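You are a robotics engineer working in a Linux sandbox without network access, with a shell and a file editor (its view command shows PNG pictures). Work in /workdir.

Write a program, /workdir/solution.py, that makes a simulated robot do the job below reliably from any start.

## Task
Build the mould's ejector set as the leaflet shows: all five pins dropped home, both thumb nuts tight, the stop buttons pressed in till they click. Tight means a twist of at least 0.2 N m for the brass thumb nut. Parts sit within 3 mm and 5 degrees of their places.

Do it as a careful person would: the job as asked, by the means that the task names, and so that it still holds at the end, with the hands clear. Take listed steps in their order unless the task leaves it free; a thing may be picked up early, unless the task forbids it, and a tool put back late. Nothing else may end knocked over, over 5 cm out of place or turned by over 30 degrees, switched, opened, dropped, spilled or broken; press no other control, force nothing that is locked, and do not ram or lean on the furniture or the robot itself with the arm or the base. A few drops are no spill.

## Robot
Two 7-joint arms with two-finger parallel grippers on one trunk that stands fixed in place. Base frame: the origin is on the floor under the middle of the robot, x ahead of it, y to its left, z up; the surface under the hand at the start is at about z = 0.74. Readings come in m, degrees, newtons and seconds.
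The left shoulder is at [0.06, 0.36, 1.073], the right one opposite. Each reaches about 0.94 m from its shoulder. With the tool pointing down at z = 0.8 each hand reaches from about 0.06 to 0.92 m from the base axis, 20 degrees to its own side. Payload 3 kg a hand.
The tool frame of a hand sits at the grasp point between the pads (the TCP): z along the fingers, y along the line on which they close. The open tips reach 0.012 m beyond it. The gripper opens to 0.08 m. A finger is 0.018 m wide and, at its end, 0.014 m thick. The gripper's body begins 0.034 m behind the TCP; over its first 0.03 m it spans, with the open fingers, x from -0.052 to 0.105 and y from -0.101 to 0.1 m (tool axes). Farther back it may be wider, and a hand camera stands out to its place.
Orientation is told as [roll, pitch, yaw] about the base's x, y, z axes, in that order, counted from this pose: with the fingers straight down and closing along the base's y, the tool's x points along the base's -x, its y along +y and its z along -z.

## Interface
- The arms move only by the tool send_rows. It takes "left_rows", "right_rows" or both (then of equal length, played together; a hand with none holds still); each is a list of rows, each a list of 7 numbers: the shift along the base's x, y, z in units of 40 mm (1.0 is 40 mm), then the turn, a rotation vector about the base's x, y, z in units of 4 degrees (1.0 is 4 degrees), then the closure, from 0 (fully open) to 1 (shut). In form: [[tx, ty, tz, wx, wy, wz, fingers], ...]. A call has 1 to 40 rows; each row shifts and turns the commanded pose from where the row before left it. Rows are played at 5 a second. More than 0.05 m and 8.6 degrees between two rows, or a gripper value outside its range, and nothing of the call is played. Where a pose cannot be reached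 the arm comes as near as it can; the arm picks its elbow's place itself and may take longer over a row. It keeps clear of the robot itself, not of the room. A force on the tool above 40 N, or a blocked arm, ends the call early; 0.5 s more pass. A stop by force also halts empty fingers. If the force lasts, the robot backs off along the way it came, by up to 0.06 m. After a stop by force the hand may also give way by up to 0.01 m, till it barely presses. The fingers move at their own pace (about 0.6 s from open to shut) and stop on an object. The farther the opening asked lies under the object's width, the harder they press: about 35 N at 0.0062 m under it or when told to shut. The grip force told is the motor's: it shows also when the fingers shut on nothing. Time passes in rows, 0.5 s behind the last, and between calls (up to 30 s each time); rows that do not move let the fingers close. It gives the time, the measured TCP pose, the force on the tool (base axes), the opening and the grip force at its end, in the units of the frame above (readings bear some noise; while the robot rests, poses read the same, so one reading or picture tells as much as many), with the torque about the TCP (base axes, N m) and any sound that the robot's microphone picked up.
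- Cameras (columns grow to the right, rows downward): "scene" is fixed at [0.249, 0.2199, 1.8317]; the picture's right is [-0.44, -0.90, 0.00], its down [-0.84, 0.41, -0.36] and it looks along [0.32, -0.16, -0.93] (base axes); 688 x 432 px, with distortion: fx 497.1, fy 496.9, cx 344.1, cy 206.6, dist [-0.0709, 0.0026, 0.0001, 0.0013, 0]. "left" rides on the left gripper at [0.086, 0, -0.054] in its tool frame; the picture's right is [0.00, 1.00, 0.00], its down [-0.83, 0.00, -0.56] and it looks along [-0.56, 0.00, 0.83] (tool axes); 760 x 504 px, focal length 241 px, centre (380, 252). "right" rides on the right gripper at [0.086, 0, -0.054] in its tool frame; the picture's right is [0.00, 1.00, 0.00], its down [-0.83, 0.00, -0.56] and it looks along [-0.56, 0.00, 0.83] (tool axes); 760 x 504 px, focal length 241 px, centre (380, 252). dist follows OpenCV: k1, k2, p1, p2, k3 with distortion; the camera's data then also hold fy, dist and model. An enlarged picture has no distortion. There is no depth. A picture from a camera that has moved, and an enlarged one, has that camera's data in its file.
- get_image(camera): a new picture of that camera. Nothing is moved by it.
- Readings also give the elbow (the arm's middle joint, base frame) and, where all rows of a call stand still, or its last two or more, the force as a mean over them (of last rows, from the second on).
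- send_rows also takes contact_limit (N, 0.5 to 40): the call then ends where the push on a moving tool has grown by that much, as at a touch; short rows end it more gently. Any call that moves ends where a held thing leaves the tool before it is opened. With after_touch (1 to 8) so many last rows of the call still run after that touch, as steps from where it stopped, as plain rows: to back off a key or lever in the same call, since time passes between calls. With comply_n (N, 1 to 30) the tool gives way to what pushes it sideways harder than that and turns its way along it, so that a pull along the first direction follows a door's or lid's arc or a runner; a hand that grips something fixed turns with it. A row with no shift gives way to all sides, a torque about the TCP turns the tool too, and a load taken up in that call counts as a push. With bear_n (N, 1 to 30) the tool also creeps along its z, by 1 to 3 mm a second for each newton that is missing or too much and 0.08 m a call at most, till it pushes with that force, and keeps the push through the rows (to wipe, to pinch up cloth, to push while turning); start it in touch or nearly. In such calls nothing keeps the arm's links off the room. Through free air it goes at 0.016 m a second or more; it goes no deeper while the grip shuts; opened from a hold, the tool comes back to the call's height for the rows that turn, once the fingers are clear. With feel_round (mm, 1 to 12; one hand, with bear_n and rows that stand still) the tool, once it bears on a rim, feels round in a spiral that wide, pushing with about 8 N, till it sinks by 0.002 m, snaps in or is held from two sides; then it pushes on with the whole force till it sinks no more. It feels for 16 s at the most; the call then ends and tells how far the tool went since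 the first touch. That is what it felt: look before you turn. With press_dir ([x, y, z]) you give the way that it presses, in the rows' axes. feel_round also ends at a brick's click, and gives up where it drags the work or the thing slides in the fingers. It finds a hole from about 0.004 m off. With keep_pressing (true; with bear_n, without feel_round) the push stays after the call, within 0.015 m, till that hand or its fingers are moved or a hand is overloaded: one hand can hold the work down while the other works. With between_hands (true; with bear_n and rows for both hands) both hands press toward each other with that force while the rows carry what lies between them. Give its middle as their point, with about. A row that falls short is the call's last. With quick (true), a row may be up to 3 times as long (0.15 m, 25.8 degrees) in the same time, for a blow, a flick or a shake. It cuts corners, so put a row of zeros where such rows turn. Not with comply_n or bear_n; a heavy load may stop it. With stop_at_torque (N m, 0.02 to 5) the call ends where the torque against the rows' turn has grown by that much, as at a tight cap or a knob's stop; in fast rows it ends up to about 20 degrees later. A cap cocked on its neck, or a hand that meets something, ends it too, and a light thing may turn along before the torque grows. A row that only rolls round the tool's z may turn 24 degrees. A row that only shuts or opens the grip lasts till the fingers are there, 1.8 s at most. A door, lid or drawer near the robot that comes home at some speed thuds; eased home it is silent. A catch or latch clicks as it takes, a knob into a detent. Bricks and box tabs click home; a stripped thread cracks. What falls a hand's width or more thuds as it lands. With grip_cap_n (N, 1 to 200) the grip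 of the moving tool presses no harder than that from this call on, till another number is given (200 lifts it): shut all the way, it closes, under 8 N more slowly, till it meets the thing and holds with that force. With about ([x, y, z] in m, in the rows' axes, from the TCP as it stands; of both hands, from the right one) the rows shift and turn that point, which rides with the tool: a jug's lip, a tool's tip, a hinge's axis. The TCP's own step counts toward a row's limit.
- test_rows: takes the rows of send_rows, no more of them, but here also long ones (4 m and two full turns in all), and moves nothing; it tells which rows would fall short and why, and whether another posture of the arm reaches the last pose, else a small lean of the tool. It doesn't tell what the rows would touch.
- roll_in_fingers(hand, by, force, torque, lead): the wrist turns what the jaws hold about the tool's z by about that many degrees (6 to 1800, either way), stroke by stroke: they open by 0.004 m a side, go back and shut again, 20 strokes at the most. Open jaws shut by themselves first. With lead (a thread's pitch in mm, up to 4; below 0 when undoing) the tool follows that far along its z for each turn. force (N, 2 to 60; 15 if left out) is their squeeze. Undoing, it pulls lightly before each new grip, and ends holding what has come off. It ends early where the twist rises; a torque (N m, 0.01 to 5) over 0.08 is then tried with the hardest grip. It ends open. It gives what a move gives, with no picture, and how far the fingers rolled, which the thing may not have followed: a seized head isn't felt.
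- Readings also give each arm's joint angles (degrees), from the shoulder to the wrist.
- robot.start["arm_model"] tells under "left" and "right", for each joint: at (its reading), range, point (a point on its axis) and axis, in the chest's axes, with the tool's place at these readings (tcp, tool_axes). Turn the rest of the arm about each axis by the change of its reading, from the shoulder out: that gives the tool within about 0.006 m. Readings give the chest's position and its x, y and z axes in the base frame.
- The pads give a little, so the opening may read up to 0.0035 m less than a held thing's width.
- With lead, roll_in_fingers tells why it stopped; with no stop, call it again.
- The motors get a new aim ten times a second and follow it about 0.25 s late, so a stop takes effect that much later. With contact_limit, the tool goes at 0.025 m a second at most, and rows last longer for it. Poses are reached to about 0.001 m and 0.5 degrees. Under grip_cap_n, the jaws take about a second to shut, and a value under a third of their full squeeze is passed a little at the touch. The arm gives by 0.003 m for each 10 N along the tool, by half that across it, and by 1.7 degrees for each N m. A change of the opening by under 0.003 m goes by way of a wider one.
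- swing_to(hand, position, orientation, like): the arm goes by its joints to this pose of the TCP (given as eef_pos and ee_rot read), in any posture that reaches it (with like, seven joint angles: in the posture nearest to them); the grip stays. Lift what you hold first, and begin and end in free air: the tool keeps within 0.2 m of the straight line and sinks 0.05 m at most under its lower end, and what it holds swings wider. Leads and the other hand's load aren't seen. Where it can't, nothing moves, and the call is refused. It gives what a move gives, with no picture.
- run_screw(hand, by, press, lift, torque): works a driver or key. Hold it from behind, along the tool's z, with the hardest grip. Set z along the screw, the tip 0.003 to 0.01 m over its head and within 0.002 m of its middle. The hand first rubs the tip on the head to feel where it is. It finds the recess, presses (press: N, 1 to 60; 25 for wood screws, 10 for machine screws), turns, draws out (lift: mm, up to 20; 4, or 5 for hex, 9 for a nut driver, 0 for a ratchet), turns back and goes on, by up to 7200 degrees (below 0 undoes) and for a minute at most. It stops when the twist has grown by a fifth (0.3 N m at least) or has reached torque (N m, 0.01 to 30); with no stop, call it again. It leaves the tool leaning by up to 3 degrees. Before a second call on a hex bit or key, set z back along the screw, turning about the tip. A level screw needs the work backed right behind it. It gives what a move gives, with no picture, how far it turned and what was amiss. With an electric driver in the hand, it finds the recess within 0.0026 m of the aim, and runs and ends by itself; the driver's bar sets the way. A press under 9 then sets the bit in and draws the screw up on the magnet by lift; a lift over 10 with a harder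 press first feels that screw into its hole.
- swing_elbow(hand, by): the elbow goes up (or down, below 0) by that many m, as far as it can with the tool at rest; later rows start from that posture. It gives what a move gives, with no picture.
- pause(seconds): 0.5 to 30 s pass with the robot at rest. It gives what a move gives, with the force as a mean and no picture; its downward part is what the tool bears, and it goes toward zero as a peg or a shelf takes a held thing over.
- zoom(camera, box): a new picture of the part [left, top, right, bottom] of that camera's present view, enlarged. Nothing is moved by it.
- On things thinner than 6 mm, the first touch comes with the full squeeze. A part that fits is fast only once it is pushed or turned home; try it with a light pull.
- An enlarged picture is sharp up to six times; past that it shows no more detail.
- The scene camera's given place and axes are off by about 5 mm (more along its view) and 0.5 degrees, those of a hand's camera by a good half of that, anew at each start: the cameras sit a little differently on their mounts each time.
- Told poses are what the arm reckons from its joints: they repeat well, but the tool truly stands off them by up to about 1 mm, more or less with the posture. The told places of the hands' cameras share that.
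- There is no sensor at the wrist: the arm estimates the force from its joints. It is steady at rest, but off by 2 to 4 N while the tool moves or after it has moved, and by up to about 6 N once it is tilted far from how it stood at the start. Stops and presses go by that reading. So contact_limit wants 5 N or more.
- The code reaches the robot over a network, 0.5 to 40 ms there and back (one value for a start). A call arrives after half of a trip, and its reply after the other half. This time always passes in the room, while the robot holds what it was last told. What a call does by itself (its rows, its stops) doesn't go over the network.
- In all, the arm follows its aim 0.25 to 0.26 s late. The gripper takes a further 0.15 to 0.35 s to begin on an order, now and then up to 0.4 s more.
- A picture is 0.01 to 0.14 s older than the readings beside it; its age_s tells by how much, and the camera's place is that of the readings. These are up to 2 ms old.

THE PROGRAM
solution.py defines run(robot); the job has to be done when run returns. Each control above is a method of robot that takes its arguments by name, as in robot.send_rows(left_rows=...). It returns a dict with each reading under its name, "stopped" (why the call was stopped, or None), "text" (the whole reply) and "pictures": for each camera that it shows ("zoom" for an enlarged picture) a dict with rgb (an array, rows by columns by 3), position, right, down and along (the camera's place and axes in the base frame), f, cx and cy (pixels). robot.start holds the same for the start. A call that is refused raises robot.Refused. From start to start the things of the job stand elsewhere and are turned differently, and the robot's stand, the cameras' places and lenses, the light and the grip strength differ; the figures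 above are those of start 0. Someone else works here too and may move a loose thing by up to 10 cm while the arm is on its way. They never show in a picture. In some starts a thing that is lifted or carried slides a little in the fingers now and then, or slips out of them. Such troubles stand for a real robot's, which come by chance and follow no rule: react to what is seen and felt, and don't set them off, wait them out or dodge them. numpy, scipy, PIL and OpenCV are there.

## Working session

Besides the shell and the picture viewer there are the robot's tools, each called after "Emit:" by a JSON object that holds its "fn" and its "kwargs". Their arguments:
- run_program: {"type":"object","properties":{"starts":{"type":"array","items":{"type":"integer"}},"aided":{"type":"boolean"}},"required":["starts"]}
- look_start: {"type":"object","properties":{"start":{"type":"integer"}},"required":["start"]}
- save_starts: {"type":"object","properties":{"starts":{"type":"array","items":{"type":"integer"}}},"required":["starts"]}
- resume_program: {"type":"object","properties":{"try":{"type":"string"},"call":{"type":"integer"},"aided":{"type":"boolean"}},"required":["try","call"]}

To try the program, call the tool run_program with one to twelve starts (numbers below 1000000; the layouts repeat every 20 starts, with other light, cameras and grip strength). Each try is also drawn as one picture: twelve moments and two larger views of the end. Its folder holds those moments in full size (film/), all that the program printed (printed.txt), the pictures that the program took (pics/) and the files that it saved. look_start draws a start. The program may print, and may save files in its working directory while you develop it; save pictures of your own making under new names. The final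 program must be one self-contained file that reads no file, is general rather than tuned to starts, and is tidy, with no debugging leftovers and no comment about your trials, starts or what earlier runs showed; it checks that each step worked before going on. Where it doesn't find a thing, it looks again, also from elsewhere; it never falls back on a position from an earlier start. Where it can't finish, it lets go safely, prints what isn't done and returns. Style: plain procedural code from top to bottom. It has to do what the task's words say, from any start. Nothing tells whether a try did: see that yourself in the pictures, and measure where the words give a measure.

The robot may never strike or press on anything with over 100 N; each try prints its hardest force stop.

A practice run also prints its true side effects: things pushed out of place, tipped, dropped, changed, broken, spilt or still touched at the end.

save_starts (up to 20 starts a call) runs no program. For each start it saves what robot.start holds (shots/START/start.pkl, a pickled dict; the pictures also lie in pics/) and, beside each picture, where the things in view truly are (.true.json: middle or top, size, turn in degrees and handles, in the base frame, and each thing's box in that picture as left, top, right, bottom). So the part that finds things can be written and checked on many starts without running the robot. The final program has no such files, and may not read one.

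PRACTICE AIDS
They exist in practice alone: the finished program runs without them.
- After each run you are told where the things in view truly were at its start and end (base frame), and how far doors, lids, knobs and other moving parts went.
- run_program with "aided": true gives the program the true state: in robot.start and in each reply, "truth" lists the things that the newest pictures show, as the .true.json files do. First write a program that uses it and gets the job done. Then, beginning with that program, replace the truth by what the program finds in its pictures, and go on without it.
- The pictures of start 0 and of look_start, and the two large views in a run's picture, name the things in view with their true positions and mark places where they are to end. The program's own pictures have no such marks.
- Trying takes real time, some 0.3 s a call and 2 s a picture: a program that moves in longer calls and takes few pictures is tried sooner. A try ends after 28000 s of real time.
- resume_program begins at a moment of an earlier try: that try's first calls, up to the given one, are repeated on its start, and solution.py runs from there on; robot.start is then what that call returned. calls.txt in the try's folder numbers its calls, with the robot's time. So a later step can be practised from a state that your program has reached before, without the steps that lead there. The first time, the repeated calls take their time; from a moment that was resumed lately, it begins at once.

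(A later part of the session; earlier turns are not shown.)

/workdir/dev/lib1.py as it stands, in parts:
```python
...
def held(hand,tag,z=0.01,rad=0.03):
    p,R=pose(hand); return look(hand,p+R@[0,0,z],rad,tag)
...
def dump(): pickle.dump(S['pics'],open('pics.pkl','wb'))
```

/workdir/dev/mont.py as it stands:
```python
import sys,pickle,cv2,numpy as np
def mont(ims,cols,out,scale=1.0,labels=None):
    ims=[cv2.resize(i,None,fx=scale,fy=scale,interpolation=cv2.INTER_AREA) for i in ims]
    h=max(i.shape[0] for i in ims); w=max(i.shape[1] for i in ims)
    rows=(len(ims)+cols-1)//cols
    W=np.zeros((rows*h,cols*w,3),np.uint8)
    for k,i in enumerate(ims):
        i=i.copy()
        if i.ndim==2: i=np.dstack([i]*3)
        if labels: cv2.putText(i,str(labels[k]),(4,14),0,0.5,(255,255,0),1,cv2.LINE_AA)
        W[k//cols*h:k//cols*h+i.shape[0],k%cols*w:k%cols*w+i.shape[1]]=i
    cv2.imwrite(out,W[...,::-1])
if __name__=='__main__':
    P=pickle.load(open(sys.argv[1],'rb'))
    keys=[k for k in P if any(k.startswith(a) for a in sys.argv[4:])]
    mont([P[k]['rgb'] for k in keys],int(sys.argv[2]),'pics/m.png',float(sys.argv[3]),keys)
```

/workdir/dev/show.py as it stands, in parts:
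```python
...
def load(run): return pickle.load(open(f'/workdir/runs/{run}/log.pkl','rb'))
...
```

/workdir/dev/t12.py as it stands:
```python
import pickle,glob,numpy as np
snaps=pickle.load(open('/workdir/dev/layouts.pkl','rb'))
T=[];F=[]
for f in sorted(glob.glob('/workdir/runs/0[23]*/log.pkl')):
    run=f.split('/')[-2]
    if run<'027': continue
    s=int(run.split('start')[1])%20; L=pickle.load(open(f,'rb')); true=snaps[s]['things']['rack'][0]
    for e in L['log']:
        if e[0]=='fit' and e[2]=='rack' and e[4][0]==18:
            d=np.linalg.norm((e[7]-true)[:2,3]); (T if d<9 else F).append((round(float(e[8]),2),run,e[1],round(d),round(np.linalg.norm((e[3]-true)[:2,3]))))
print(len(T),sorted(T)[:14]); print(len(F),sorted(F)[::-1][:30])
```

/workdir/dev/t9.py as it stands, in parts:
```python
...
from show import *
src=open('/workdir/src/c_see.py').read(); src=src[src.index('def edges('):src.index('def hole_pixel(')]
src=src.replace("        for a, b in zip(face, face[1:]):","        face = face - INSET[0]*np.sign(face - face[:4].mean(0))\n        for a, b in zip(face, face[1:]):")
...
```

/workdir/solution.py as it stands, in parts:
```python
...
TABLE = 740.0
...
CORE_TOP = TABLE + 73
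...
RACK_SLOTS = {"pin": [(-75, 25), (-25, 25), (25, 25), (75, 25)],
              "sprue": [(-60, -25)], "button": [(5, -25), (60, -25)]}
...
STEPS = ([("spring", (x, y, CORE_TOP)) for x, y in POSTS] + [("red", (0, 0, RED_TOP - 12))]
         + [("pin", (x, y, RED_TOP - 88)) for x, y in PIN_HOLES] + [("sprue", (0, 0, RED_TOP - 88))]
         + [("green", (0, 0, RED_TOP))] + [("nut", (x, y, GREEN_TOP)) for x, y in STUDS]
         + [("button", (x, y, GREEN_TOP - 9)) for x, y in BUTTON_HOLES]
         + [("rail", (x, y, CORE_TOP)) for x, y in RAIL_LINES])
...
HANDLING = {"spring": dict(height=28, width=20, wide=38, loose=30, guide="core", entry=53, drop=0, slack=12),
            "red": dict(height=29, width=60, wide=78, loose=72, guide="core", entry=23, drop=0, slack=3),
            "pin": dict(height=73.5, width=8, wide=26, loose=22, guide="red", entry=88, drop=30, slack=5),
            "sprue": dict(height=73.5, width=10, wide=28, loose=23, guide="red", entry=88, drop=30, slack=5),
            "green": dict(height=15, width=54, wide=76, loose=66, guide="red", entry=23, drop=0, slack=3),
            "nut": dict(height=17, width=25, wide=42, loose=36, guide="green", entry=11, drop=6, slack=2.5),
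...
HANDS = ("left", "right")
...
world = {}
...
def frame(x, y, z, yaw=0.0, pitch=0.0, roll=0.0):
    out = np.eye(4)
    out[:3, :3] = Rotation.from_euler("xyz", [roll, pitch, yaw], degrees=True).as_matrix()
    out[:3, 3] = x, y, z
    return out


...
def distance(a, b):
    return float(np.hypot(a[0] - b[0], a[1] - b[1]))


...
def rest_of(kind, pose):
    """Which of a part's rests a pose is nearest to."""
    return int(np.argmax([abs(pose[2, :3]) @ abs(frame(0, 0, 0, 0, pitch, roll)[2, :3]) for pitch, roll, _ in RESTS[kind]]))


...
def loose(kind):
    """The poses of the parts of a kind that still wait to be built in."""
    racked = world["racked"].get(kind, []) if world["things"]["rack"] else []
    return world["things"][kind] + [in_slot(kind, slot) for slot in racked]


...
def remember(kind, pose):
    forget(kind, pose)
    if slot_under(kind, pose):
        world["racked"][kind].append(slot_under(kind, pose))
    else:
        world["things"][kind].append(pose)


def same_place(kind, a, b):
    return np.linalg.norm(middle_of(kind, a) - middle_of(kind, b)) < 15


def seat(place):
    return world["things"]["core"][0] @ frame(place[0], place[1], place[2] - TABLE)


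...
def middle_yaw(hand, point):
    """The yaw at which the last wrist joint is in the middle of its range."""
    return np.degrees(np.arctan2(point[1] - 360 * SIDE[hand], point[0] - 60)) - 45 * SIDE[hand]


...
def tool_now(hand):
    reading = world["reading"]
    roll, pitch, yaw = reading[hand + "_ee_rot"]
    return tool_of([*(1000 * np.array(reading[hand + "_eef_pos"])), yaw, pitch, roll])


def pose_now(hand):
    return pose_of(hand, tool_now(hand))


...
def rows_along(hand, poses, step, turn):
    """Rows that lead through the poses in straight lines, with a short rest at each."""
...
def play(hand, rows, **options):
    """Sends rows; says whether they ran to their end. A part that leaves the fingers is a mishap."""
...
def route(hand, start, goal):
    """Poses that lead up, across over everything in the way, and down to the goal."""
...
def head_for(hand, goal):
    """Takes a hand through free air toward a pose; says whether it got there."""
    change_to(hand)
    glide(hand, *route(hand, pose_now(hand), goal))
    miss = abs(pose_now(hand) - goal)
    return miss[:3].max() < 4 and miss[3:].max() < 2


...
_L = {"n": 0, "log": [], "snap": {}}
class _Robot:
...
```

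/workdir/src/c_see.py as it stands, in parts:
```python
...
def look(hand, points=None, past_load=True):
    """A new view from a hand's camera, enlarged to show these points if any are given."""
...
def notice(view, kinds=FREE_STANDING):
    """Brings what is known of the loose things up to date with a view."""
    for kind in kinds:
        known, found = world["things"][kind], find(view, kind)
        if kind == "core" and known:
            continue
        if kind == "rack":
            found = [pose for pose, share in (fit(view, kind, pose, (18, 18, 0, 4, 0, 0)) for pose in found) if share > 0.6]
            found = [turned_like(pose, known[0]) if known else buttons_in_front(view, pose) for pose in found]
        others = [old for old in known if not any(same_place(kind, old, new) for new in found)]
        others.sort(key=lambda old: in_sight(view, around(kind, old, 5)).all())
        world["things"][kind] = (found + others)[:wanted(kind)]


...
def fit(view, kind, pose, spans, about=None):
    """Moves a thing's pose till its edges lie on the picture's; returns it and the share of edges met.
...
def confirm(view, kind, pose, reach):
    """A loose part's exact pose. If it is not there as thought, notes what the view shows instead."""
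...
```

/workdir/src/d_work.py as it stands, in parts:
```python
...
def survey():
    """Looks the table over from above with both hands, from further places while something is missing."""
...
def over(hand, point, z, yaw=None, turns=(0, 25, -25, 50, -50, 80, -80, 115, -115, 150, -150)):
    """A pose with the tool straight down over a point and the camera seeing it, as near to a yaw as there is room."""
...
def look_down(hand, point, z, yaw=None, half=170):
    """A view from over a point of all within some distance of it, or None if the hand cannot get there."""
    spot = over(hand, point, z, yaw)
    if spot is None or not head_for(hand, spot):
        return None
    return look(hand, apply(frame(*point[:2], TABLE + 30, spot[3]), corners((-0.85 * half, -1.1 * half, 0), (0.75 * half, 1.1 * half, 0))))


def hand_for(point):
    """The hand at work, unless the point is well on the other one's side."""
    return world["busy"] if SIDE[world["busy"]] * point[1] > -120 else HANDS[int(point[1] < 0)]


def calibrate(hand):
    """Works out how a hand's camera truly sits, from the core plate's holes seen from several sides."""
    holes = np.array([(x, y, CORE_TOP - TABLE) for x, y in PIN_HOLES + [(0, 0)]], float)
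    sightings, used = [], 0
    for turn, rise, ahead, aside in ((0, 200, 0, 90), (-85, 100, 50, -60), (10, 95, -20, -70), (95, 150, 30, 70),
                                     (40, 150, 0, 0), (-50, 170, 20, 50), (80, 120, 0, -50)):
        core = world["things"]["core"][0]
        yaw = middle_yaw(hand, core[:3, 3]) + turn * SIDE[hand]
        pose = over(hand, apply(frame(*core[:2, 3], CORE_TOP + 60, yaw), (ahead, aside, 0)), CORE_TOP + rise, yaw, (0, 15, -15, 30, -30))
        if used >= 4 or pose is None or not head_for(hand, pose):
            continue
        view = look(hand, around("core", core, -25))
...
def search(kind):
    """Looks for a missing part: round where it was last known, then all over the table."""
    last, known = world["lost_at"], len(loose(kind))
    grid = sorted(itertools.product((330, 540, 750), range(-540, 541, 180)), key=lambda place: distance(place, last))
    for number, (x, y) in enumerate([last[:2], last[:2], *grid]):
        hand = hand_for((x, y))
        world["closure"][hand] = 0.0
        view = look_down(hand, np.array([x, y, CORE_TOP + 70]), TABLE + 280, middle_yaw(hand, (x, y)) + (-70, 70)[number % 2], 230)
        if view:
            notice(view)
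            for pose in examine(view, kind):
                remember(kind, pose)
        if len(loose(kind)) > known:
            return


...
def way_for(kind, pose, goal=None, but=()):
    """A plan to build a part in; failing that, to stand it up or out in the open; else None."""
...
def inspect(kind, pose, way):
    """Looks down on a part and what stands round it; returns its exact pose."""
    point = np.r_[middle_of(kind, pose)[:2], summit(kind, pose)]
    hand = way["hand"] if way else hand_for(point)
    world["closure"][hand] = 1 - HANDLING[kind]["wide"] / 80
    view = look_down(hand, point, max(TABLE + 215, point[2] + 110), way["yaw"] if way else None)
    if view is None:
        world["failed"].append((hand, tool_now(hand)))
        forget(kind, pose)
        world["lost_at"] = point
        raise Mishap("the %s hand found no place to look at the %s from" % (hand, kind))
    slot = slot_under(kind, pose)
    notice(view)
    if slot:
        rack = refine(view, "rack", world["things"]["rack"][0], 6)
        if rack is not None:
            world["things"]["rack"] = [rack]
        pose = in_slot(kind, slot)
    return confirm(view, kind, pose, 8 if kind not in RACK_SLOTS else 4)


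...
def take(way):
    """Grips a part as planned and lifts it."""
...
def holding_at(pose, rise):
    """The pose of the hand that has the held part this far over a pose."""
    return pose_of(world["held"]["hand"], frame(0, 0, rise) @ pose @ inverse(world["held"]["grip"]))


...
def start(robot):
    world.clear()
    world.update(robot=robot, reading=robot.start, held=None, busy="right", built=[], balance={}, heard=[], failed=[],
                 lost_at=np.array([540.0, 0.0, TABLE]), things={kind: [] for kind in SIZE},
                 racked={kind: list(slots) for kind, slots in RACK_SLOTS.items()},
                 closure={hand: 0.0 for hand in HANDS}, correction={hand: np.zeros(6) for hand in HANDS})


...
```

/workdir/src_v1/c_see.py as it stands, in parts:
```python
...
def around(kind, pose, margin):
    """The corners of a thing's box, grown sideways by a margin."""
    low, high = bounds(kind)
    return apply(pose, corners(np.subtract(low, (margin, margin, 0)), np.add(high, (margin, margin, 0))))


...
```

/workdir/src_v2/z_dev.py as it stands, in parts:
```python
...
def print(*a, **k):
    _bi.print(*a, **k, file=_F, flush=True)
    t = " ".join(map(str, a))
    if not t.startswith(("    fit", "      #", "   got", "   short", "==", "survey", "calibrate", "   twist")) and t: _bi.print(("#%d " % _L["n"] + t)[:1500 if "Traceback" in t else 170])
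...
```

```bash
cd /workdir && python3 dev/t12.py; grep -n "button" runs/030_start47/detail.txt | head; sed -n '/== button/,/== rail/p' runs/030_start47/detail.txt | cut -c1-220 | head -60
```

```text
245 [(0.49, '030_start49', 12, 4, 9), (0.51, '030_start49', 8, 7, 5), (0.52, '029_start14', 10, 7, 8), (0.53, '027_start20', 3, 5, 1), (0.53, '030_start49', 10, 4, 1), (0.69, '030_start43', 10, 5, 6), (0.72, '028_start1', 3, 3, 7), (0.73, '029_start12', 8, 7, 9), (0.73, '029_start16', 10, 0, 2), (0.74, '028_start3', 10, 0, 2), (0.75, '030_start44', 3, 6, 8), (0.76, '029_start16', 8, 6, 6), (0.79, '027_start25', 8, 5, 3), (0.79, '029_start10', 10, 8, 9)]
5 [(0.87, '030_start45', 10, 10, 10), (0.86, '027_start28', 10, 9, 9), (0.81, '027_start25', 10, 10, 10), (0.79, '028_start0', 3, 13, 11), (0.69, '030_start42', 3, 10, 10)]
114:== button (73, -16.5, 858.0)  #368 t=544
117:    fit #371 button [-1.38 -0.07  0.  ] [ 0.  0. -0.] share 0.65 [ 493.4 -323.5  771. ] 0.1s
118:   got plan #371 button right rest 0 [ 493. -324.  780.] cost 53 
119:    fit #374 button [ 0.99 -0.01  0.  ] [ 0.  0. -0.] share 0.91 [ 494.4 -323.6  771. ] 0.1s
124:    fit #388 button [0.84 0.03 0.  ] [0. 0. 0.] share 0.97 [497.6 -11.9 858. ] 0.1s
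125:   twist check button [0.84 0.03 0.  ] 0.97 True
126:== button (-73, 16.5, 858.0)  #388 t=572
129:    fit #390 button [-1.4 -0.3  0. ] [ 0.  0. -0.] share 0.65 [ 498.3 -378.7  771. ] 0.1s
130:   got plan #390 button right rest 0 [ 498. -379.  780.] cost 52 
131:    fit #393 button [0.9  0.66 0.  ] [ 0.  0. -0.] share 0.97 [ 499.2 -378.1  771. ] 0.1s
== button (73, -16.5, 858.0)  #368 t=544
    fit #371 rack [ 1.45 -0.1   0.  ] [0.   0.   0.01] share 1.00 [ 519.3 -316.3  740. ] 0.2s
    fit #371 rack [0. 0. 0.] [ 0.  0. -0.] share 1.00 [ 519.3 -316.3  740. ] 0.2s
    fit #371 button [-1.38 -0.07  0.  ] [ 0.  0. -0.] share 0.65 [ 493.4 -323.5  771. ] 0.1s
   got plan #371 button right rest 0 [ 493. -324.  780.] cost 53 
    fit #374 button [ 0.99 -0.01  0.  ] [ 0.  0. -0.] share 0.91 [ 494.4 -323.6  771. ] 0.1s
   got #378 right [ 494.7 -323.8  819.1   -5.2   -0.3   -0.2] w 15.1
    fit #381 green [ 0.08 -0.25  0.56] [ 0.    0.   -0.13] share 0.99 [491.7 -86.8 855.6] 0.2s
      #385 send_rows heard: snap | stopped in row 6 (right hand): the force on the tool changed by as much as was asked; the commanded pose now lies on the row's line, as far along as the tool got
   short -0.7 True [1.4, -2.1, 2.2]
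    fit #388 button [0.84 0.03 0.  ] [0. 0. 0.] share 0.97 [497.6 -11.9 858. ] 0.1s
   twist check button [0.84 0.03 0.  ] 0.97 True
== button (-73, 16.5, 858.0)  #388 t=572
    fit #390 rack [ 1.6  -2.63  0.  ] [ 0.  0. -0.] share 1.00 [ 519.3 -316.4  740. ] 0.2s
    fit #390 rack [0. 0. 0.] [0. 0. 0.] share 1.00 [ 519.3 -316.4  740. ] 0.2s
    fit #390 button [-1.4 -0.3  0. ] [ 0.  0. -0.] share 0.65 [ 498.3 -378.7  771. ] 0.1s
   got plan #390 button right rest 0 [ 498. -379.  780.] cost 52 
    fit #393 button [0.9  0.66 0.  ] [ 0.  0. -0.] share 0.97 [ 499.2 -378.1  771. ] 0.1s
   got #397 right [ 498.8 -378.   818.9   25.2   -0.3   -0.2] w 14.6
    fit #400 green [-0.49 -0.45  0.75] [0.   0.   0.02] share 0.66 [491.2 -87.  855.8] 0.2s
      #407 send_rows heard: snap
   short -0.8 False [1.0, 0.2, 5.1]
    fit #410 button [0.   0.03 0.  ] [0. 0. 0.] share 1.00 [ 486.6 -161.2  858. ] 0.1s
   twist check button [0.   0.03 0.  ] 1.0 True
== rail (0, 55, 813.0)  #410 t=596
```

```bash
cd /workdir && cat dev/truth.py; ls shots/0/pics; python3 -c "
import json
d=json.load(open('shots/0/pics/000_scene.true.json'))
print(type(d))
for t in (d if isinstance(d,list) else d['things']): print(t)
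"; cat dev/show.py dev/t3.py dev/t5.py | head -120
```

```text
"""truth.py RUN name n0 n1: how the things of that name truly lay, whenever that changed"""
import pickle,sys,numpy as np
L=pickle.load(open(f'/workdir/runs/{sys.argv[1]}/log.pkl','rb')); seen=set()
for e in L['log']:
    if e[0]=='call' and int(sys.argv[3])<=e[1]<=int(sys.argv[4]):
        for t in e[4].get('truth',[]):
            k=(t['name'],tuple(np.round(np.array(t['centre'])*300)),round(t['tilt']/2))
            if sys.argv[2] in t['name'] and k not in seen: seen.add(k); print(e[1],t['centre'],'yaw',t['yaw'],'tilt',t['tilt'])
000_left.json
000_left.png
000_left.true.json
000_right.json
000_right.png
000_right.true.json
000_scene.json
000_scene.png
000_scene.true.json
<class 'dict'>
{'name': 'mould core plate', 'centre': [0.511, 0.082, 0.803], 'size': [0.19, 0.132, 0.126], 'yaw': 122.0, 'tilt': 0, 'foot_top_z': [0.74, 0.866], 'box': [334, 200, 396, 308]}
{'name': 'ejector pin', 'centre': [0.566, -0.092, 0.79], 'size': [0.014, 0.014, 0.088], 'yaw': -81.0, 'tilt': 0, 'foot_top_z': [0.746, 0.834], 'box': [403, 190, 411, 204]}
{'name': 'ejector pin', 'centre': [0.573, -0.142, 0.79], 'size': [0.014, 0.014, 0.088], 'yaw': -81.0, 'tilt': 0, 'foot_top_z': [0.746, 0.834], 'box': [421, 178, 429, 193]}
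{'name': 'ejector pin', 'centre': [0.581, -0.191, 0.79], 'size': [0.014, 0.014, 0.088], 'yaw': -81.0, 'tilt': 0, 'foot_top_z': [0.746, 0.834], 'box': [437, 166, 447, 181]}
{'name': 'ejector pin', 'centre': [0.588, -0.241, 0.79], 'size': [0.014, 0.014, 0.088], 'yaw': -81.0, 'tilt': 0, 'foot_top_z': [0.746, 0.834], 'box': [454, 154, 464, 170]}
{'name': 'bronze sprue pin', 'centre': [0.518, -0.115, 0.79], 'size': [0.016, 0.016, 0.088], 'yaw': -81.0, 'tilt': 0, 'foot_top_z': [0.746, 0.834], 'box': [422, 203, 431, 217]}
{'name': 'die spring', 'centre': [0.683, -0.048, 0.755], 'size': [0.02, 0.02, 0.03], 'yaw': 60.0, 'tilt': 0, 'foot_top_z': [0.74, 0.77], 'box': [360, 166, 369, 178]}
{'name': 'spacer rail', 'centre': [0.503, 0.483, 0.771], 'size': [0.15, 0.018, 0.062], 'yaw': -62.0, 'tilt': 0, 'foot_top_z': [0.74, 0.802], 'box': [144, 307, 208, 376]}
{'name': 'die spring', 'centre': [0.703, -0.101, 0.755], 'size': [0.02, 0.02, 0.03], 'yaw': -18.0, 'tilt': 0, 'foot_top_z': [0.74, 0.77], 'box': [375, 150, 385, 163]}
{'name': 'spacer rail', 'centre': [0.715, 0.192, 0.771], 'size': [0.15, 0.018, 0.062], 'yaw': -27.0, 'tilt': 0, 'foot_top_z': [0.74, 0.802], 'box': [260, 164, 272, 207]}
{'name': 'red retainer plate', 'centre': [0.498, 0.258, 0.757], 'size': [0.17, 0.054, 0.035], 'yaw': -8.0, 'tilt': 0, 'foot_top_z': [0.74, 0.775], 'box': [269, 306, 301, 341]}
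{'name': 'green back plate', 'centre': [0.682, 0.388, 0.746], 'size': [0.17, 0.054, 0.012], 'yaw': 94.0, 'tilt': 0, 'foot_top_z': [0.74, 0.752], 'box': [154, 247, 182, 281]}
{'name': 'brass thumb nut', 'centre': [0.724, 0.082, 0.747], 'size': [0.025, 0.025, 0.015], 'yaw': -55.0, 'tilt': 0, 'foot_top_z': [0.74, 0.755], 'box': [302, 176, 312, 186]}
{'name': 'black stop button', 'centre': [0.528, -0.179, 0.78], 'size': [0.016, 0.016, 0.018], 'yaw': -81.0, 'tilt': 0, 'foot_top_z': [0.771, 0.789], 'box': [443, 195, 450, 203]}
{'name': 'brass thumb nut', 'centre': [0.666, -0.326, 0.747], 'size': [0.025, 0.025, 0.015], 'yaw': -84.0, 'tilt': 0, 'foot_top_z': [0.74, 0.755], 'box': [462, 129, 472, 139]}
{'name': 'black stop button', 'centre': [0.536, -0.233, 0.78], 'size': [0.016, 0.016, 0.018], 'yaw': -81.0, 'tilt': 0, 'foot_top_z': [0.771, 0.789], 'box': [462, 182, 470, 190]}
"""show.py RUN cols scale n1 n2 ... : pictures by call number with the fits drawn"""
import pickle,sys,glob,cv2,numpy as np
sys.path.insert(0,'/workdir/dev')
from mont import mont
exec(''.join(open(f).read() for f in sorted(glob.glob('/workdir/src/[a-y]_*.py'))))
np.set_printoptions(precision=2,suppress=True,linewidth=170)
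def load(run): return pickle.load(open(f'/workdir/runs/{run}/log.pkl','rb'))
def getview(run,L,n,corr=None):
    _,_,hand,pic,tool,op,c,bal=[e for e in L['log'] if e[0]=='view' and e[1]==n][0]
    fs=sorted((f for f in glob.glob(f'/workdir/runs/{run}/pics/*.png') if not f.split('/')[-1].startswith('000_')),key=lambda f:int(f.split('/')[-1].split('_')[0]))
    order=[e[1] for e in L['log'] if e[0]=='call' and e[2] in('zoom','get_image')]
    f=fs[len(fs)-len(order)+order.index(n)]
    pic=dict(pic,rgb=cv2.imread(f)[...,::-1].copy())
    world.setdefault('correction',{})[hand]=c if corr is None else corr; world.setdefault('balance',{})[hand]=bal
    world.setdefault('things',{k:[] for k in SIZE}); world.setdefault('built',[]); world.setdefault('racked',{})
    return develop(hand,pic,tool,op)
def draw(im,v,kind,pose,col,r=1):
    P,_=edges(kind,pose,v['at'])
    for q in project(v,apply(pose,P)): cv2.circle(im,(int((q[0]-.5)*8),int((q[1]-.5)*8)),int(8*r),col,-1,cv2.LINE_AA,3)
if __name__=='__main__':
    run=sys.argv[1]; L=load(run); ims=[]; ns=list(map(int,sys.argv[4:]))
    for n in ns:
        v=getview(run,L,n); im=v['raw']['rgb'].copy()
        for e in L['log']:
            if e[0]=='fit' and e[1]==n:
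                draw(im,v,e[2],e[3],(255,255,0)); draw(im,v,e[2],e[7],(0,255,255),1.5)
        ims.append(im)
    mont(ims,int(sys.argv[2]),'/workdir/pics/m.png',float(sys.argv[3]),ns)
"""refine on the old inspect / pre-grasp views, against the truth"""
import sys,time,collections; sys.path.insert(0,'/workdir/dev')
from show import *
NAME={'spring':'spring','nut':'nut','red':'red','green':'green','rail':'rail','pin':'ejector','sprue':'sprue','button':'button','core':'core'}
def truth_near(L,n,kind,p):
    T=[t for e in L['log'] if e[0]=='call' and e[1]==n for t in e[4].get('truth',[]) if NAME[kind] in t['name']]
    T.sort(key=lambda t:distance(1000*np.array(t['centre']),p)); return T[0] if T else None
def setworld(L,n):
    k=max(k for k in L['snap'] if k<=n); import copy
    world.update(copy.deepcopy(L['snap'][k])); world.update(failed=[],upset=False,held=None)
if __name__=='__main__':
  kinds=sys.argv[1].split(',')
  for run in sorted(glob.glob('/workdir/runs/024_*')):
    run=run.split('/')[-1]; L=load(run)
    for e in L['log']:
        if e[0]=='fit' and e[2] in kinds and e[5] is None and e[4][2]==0 and e[1]>min(L['snap']):
            setworld(L,e[1]); v=getview(run,L,e[1]); kind=e[2]; t=truth_near(L,e[1],kind,e[3][:,3])
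            if kind=='spring':
                middle=project(v,middle_of(kind,e[3])); o=sorted(patches(v,kind),key=lambda o:distance(o.mean(0),middle))
                if not o: print(run,e[1],'no patch'); continue
                p,m=fit_outline(v,kind,e[3],o[0],[0,1]); s=study(v,kind,o[0],obstacles(but=[(kind,q) for q in loose(kind)]))
                print(run,e[1],e[4][0],'misfit %.2f'%m,'err',p[:2,3]-1000*np.array(t['centre'][:2]),'old',e[7][:2,3]-1000*np.array(t['centre'][:2]),t['tilt'],None if s is None else (rest_of(kind,s),middle_of(kind,s)))
            else:
                p,sh=fit(v,kind,e[3],e[4]); print(run,e[1],kind,e[4][0],'share %.2f old %.2f'%(sh,e[8]),'err',p[:2,3]-1000*np.array(t['centre'][:2]),'old',e[7][:2,3]-1000*np.array(t['centre'][:2]))
"""offline planning on the 20 layouts"""
import sys,time,types; sys.path.insert(0,'/workdir/dev')
from show import *
from lay import things
KEY={'die':'spring','bra':'nut','red':'red','gre':'green','spa':'rail','mou':'core'}
def layout(s):
    r=types.SimpleNamespace(start=pickle.load(open(f'/workdir/shots/{s}/start.pkl','rb'))); start(r); world['busy']='left'
    T=things(s)
    for t in T:
        k=KEY.get(t['name'][:3])
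        if k: world['things'][k].append(frame(*(1000*np.array(t['centre'][:2])),TABLE,t['yaw']))
    return T
if __name__=='__main__':
  snaps={}
  for f in sorted(glob.glob('/workdir/runs/0[12]*/log.pkl')):
    s=int(f.split('start')[1].split('/')[0])%20; L=pickle.load(open(f,'rb'))
    if L.get('snap'): snaps[s]=L['snap'][min(L['snap'])]
  pickle.dump(snaps,open('/workdir/dev/layouts.pkl','wb')); print(sorted(snaps))
  for s in sorted(snaps):
    layout(s); world['things']=snaps[s]['things']; out=[]; t0=time.time()
    for kind,place in STEPS:
        goal=seat(place)
        if not loose(kind): out.append(kind+'?'); continue
        options=[(way_for(kind,p,goal),p) for p in loose(kind)]
        options.sort(key=lambda o: np.inf if o[0] is None else o[0]['cost'])
        if kind=='rail': options.sort(key=lambda o: way_for(kind,o[1],also=[(kind,goal)]) is not None)
        w,p=options[0]
        out.append(kind[:3]+':'+('NONE' if w is None else w['hand'][0]+'%.0f'%w['cost']+('ASIDE' if w['goals'] else '')))
        forget(kind,p); world['built'].append((kind,place))
        if w: world['busy']=w['hand']
    print(s,' '.join(out),'%.0fs'%(time.time()-t0))
```

```bash
cd /workdir && cp -r src src_v3 && python3 - <<'E'
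import re
p='src/c_see.py'; s=open(p).read()
s=s.replace('''            found = [pose for pose, share in (fit(view, kind, pose, (18, 18, 0, 4, 0, 0)) for pose in found) if share > 0.6]
''','''            fits = [fit(view, kind, pose, (18, 18, 0, 4, 0, 0)) for pose in found]
            found = [pose for pose, share in fits if share > (0.6 if known and same_place(kind, pose, known[0]) else 0.25)]
''')
open(p,'w').write(s)
p='src/d_work.py'; s=open(p).read()
s=s.replace('''            notice(view)
            for pose in examine(view, kind):
                remember(kind, pose)
''','''            notice(view)
            for pose in examine(view, kind) if kind in HANDLING else []:
                remember(kind, pose)
''')
s=s.replace('''            calibrate(hand)
        for kind, place in STEPS:''','''            calibrate(hand)
        if not loose("rack"):
            search("rack")
        for kind, place in STEPS:''')
s=s.replace("return confirm(view, kind, pose, 8 if kind not in RACK_SLOTS else 4)","return confirm(view, kind, pose, {\"pin\": 4, \"sprue\": 4, \"button\": 2}[kind] if slot else 8)")
open(p,'w').write(s)
E
cat > dev/x_btn.py <<'E'

# ---- experiment: buttons and nuts are let fall on their way and looked at
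STEPS_ALL = STEPS
def run(robot):
    R = _Robot(robot); start(R)
    try:
        survey()
        for hand in HANDS: calibrate(hand)
        rng = np.random.default_rng(int(abs(world["things"]["core"][0][0, 3]) * 100))
        for kind, place in [s for s in STEPS if s[0] in ("button", "nut")][::-1]:
            _L["snap"][_L["n"]] = _copy.deepcopy({k: v for k, v in world.items() if k not in ("robot", "reading")})
            try:
                options = [(way_for(kind, p, seat(place)), p) for p in loose(kind) if rest_of(kind, p) == 0 and not any(distance(p[:, 3], q) < 30 for q in world.setdefault("x", []))]
                options = [o for o in options if o[0]]
                if not options: continue
                pose = inspect(kind, options[0][1], options[0][0]); way = way_for(kind, pose, seat(place)); take(way)
            except Mishap as m:
                print("mishap", m); continue
            hand = way["hand"]; goal = holding_at(seat(place), 21); goal[3] = pose_now(hand)[3]
            rows = rows_along(hand, [pose_now(hand), *route(hand, pose_now(hand), goal)], 36, 8)
            k = int(rng.integers(2, max(len(rows) - 3, 3))); held, world["held"] = world["held"], None
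            c = max(1 - (held["width"] + 10) / 80, 0)
            play(hand, rows[:k] + [r[:6] + [c] for r in rows[k:k + 3]]); world["closure"][hand] = 0.0
            p = tool_now(hand)[:3, 3]
            _L["snap"][_L["n"]] = _copy.deepcopy({k: v for k, v in world.items() if k not in ("robot", "reading")})
            look_down(hand, np.array([p[0], p[1], CORE_TOP + 70]), TABLE + 280, middle_yaw(hand, p) - 70, 230)
            T = [t for t in R.get_image(camera="scene")["truth"] + R.get_image(camera=hand)["truth"] if kind in t["name"]]
            T = [t for t in T if not any(distance(1000 * np.array(t["centre"]), q[:, 3]) < 8 for q in loose(kind)) and not any(distance(1000 * np.array(t["centre"]), q) < 8 for q in world["x"])]
            print("DROP", kind, p.round(), [(t["centre"], t["yaw"], t["tilt"]) for t in T[:1]])
            if T:
                q = 1000 * np.array(T[0]["centre"]); world["x"].append(q)
                for turn in (-40, 50):
                    h = hand_for(q); view = look_down(h, q + (0, 0, 8), max(TABLE + 215, q[2] + 118), middle_yaw(h, q) + turn)
                if kind == "button":
                    spot = over(h, q, q[2] + 45)
                    if spot is not None and head_for(h, spot): look(h, around(kind, frame(*q - (0, 0, 9)), 14))
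    except Exception:
        print(_tb.format_exc())
    _pk.dump(_L, open("log.pkl", "wb"))
E
python3 dev/mk.py && cat dev/x_btn.py >> solution.py && python3 -c "compile(open('solution.py').read(),'s','exec')"
```

```text
(no output)
```

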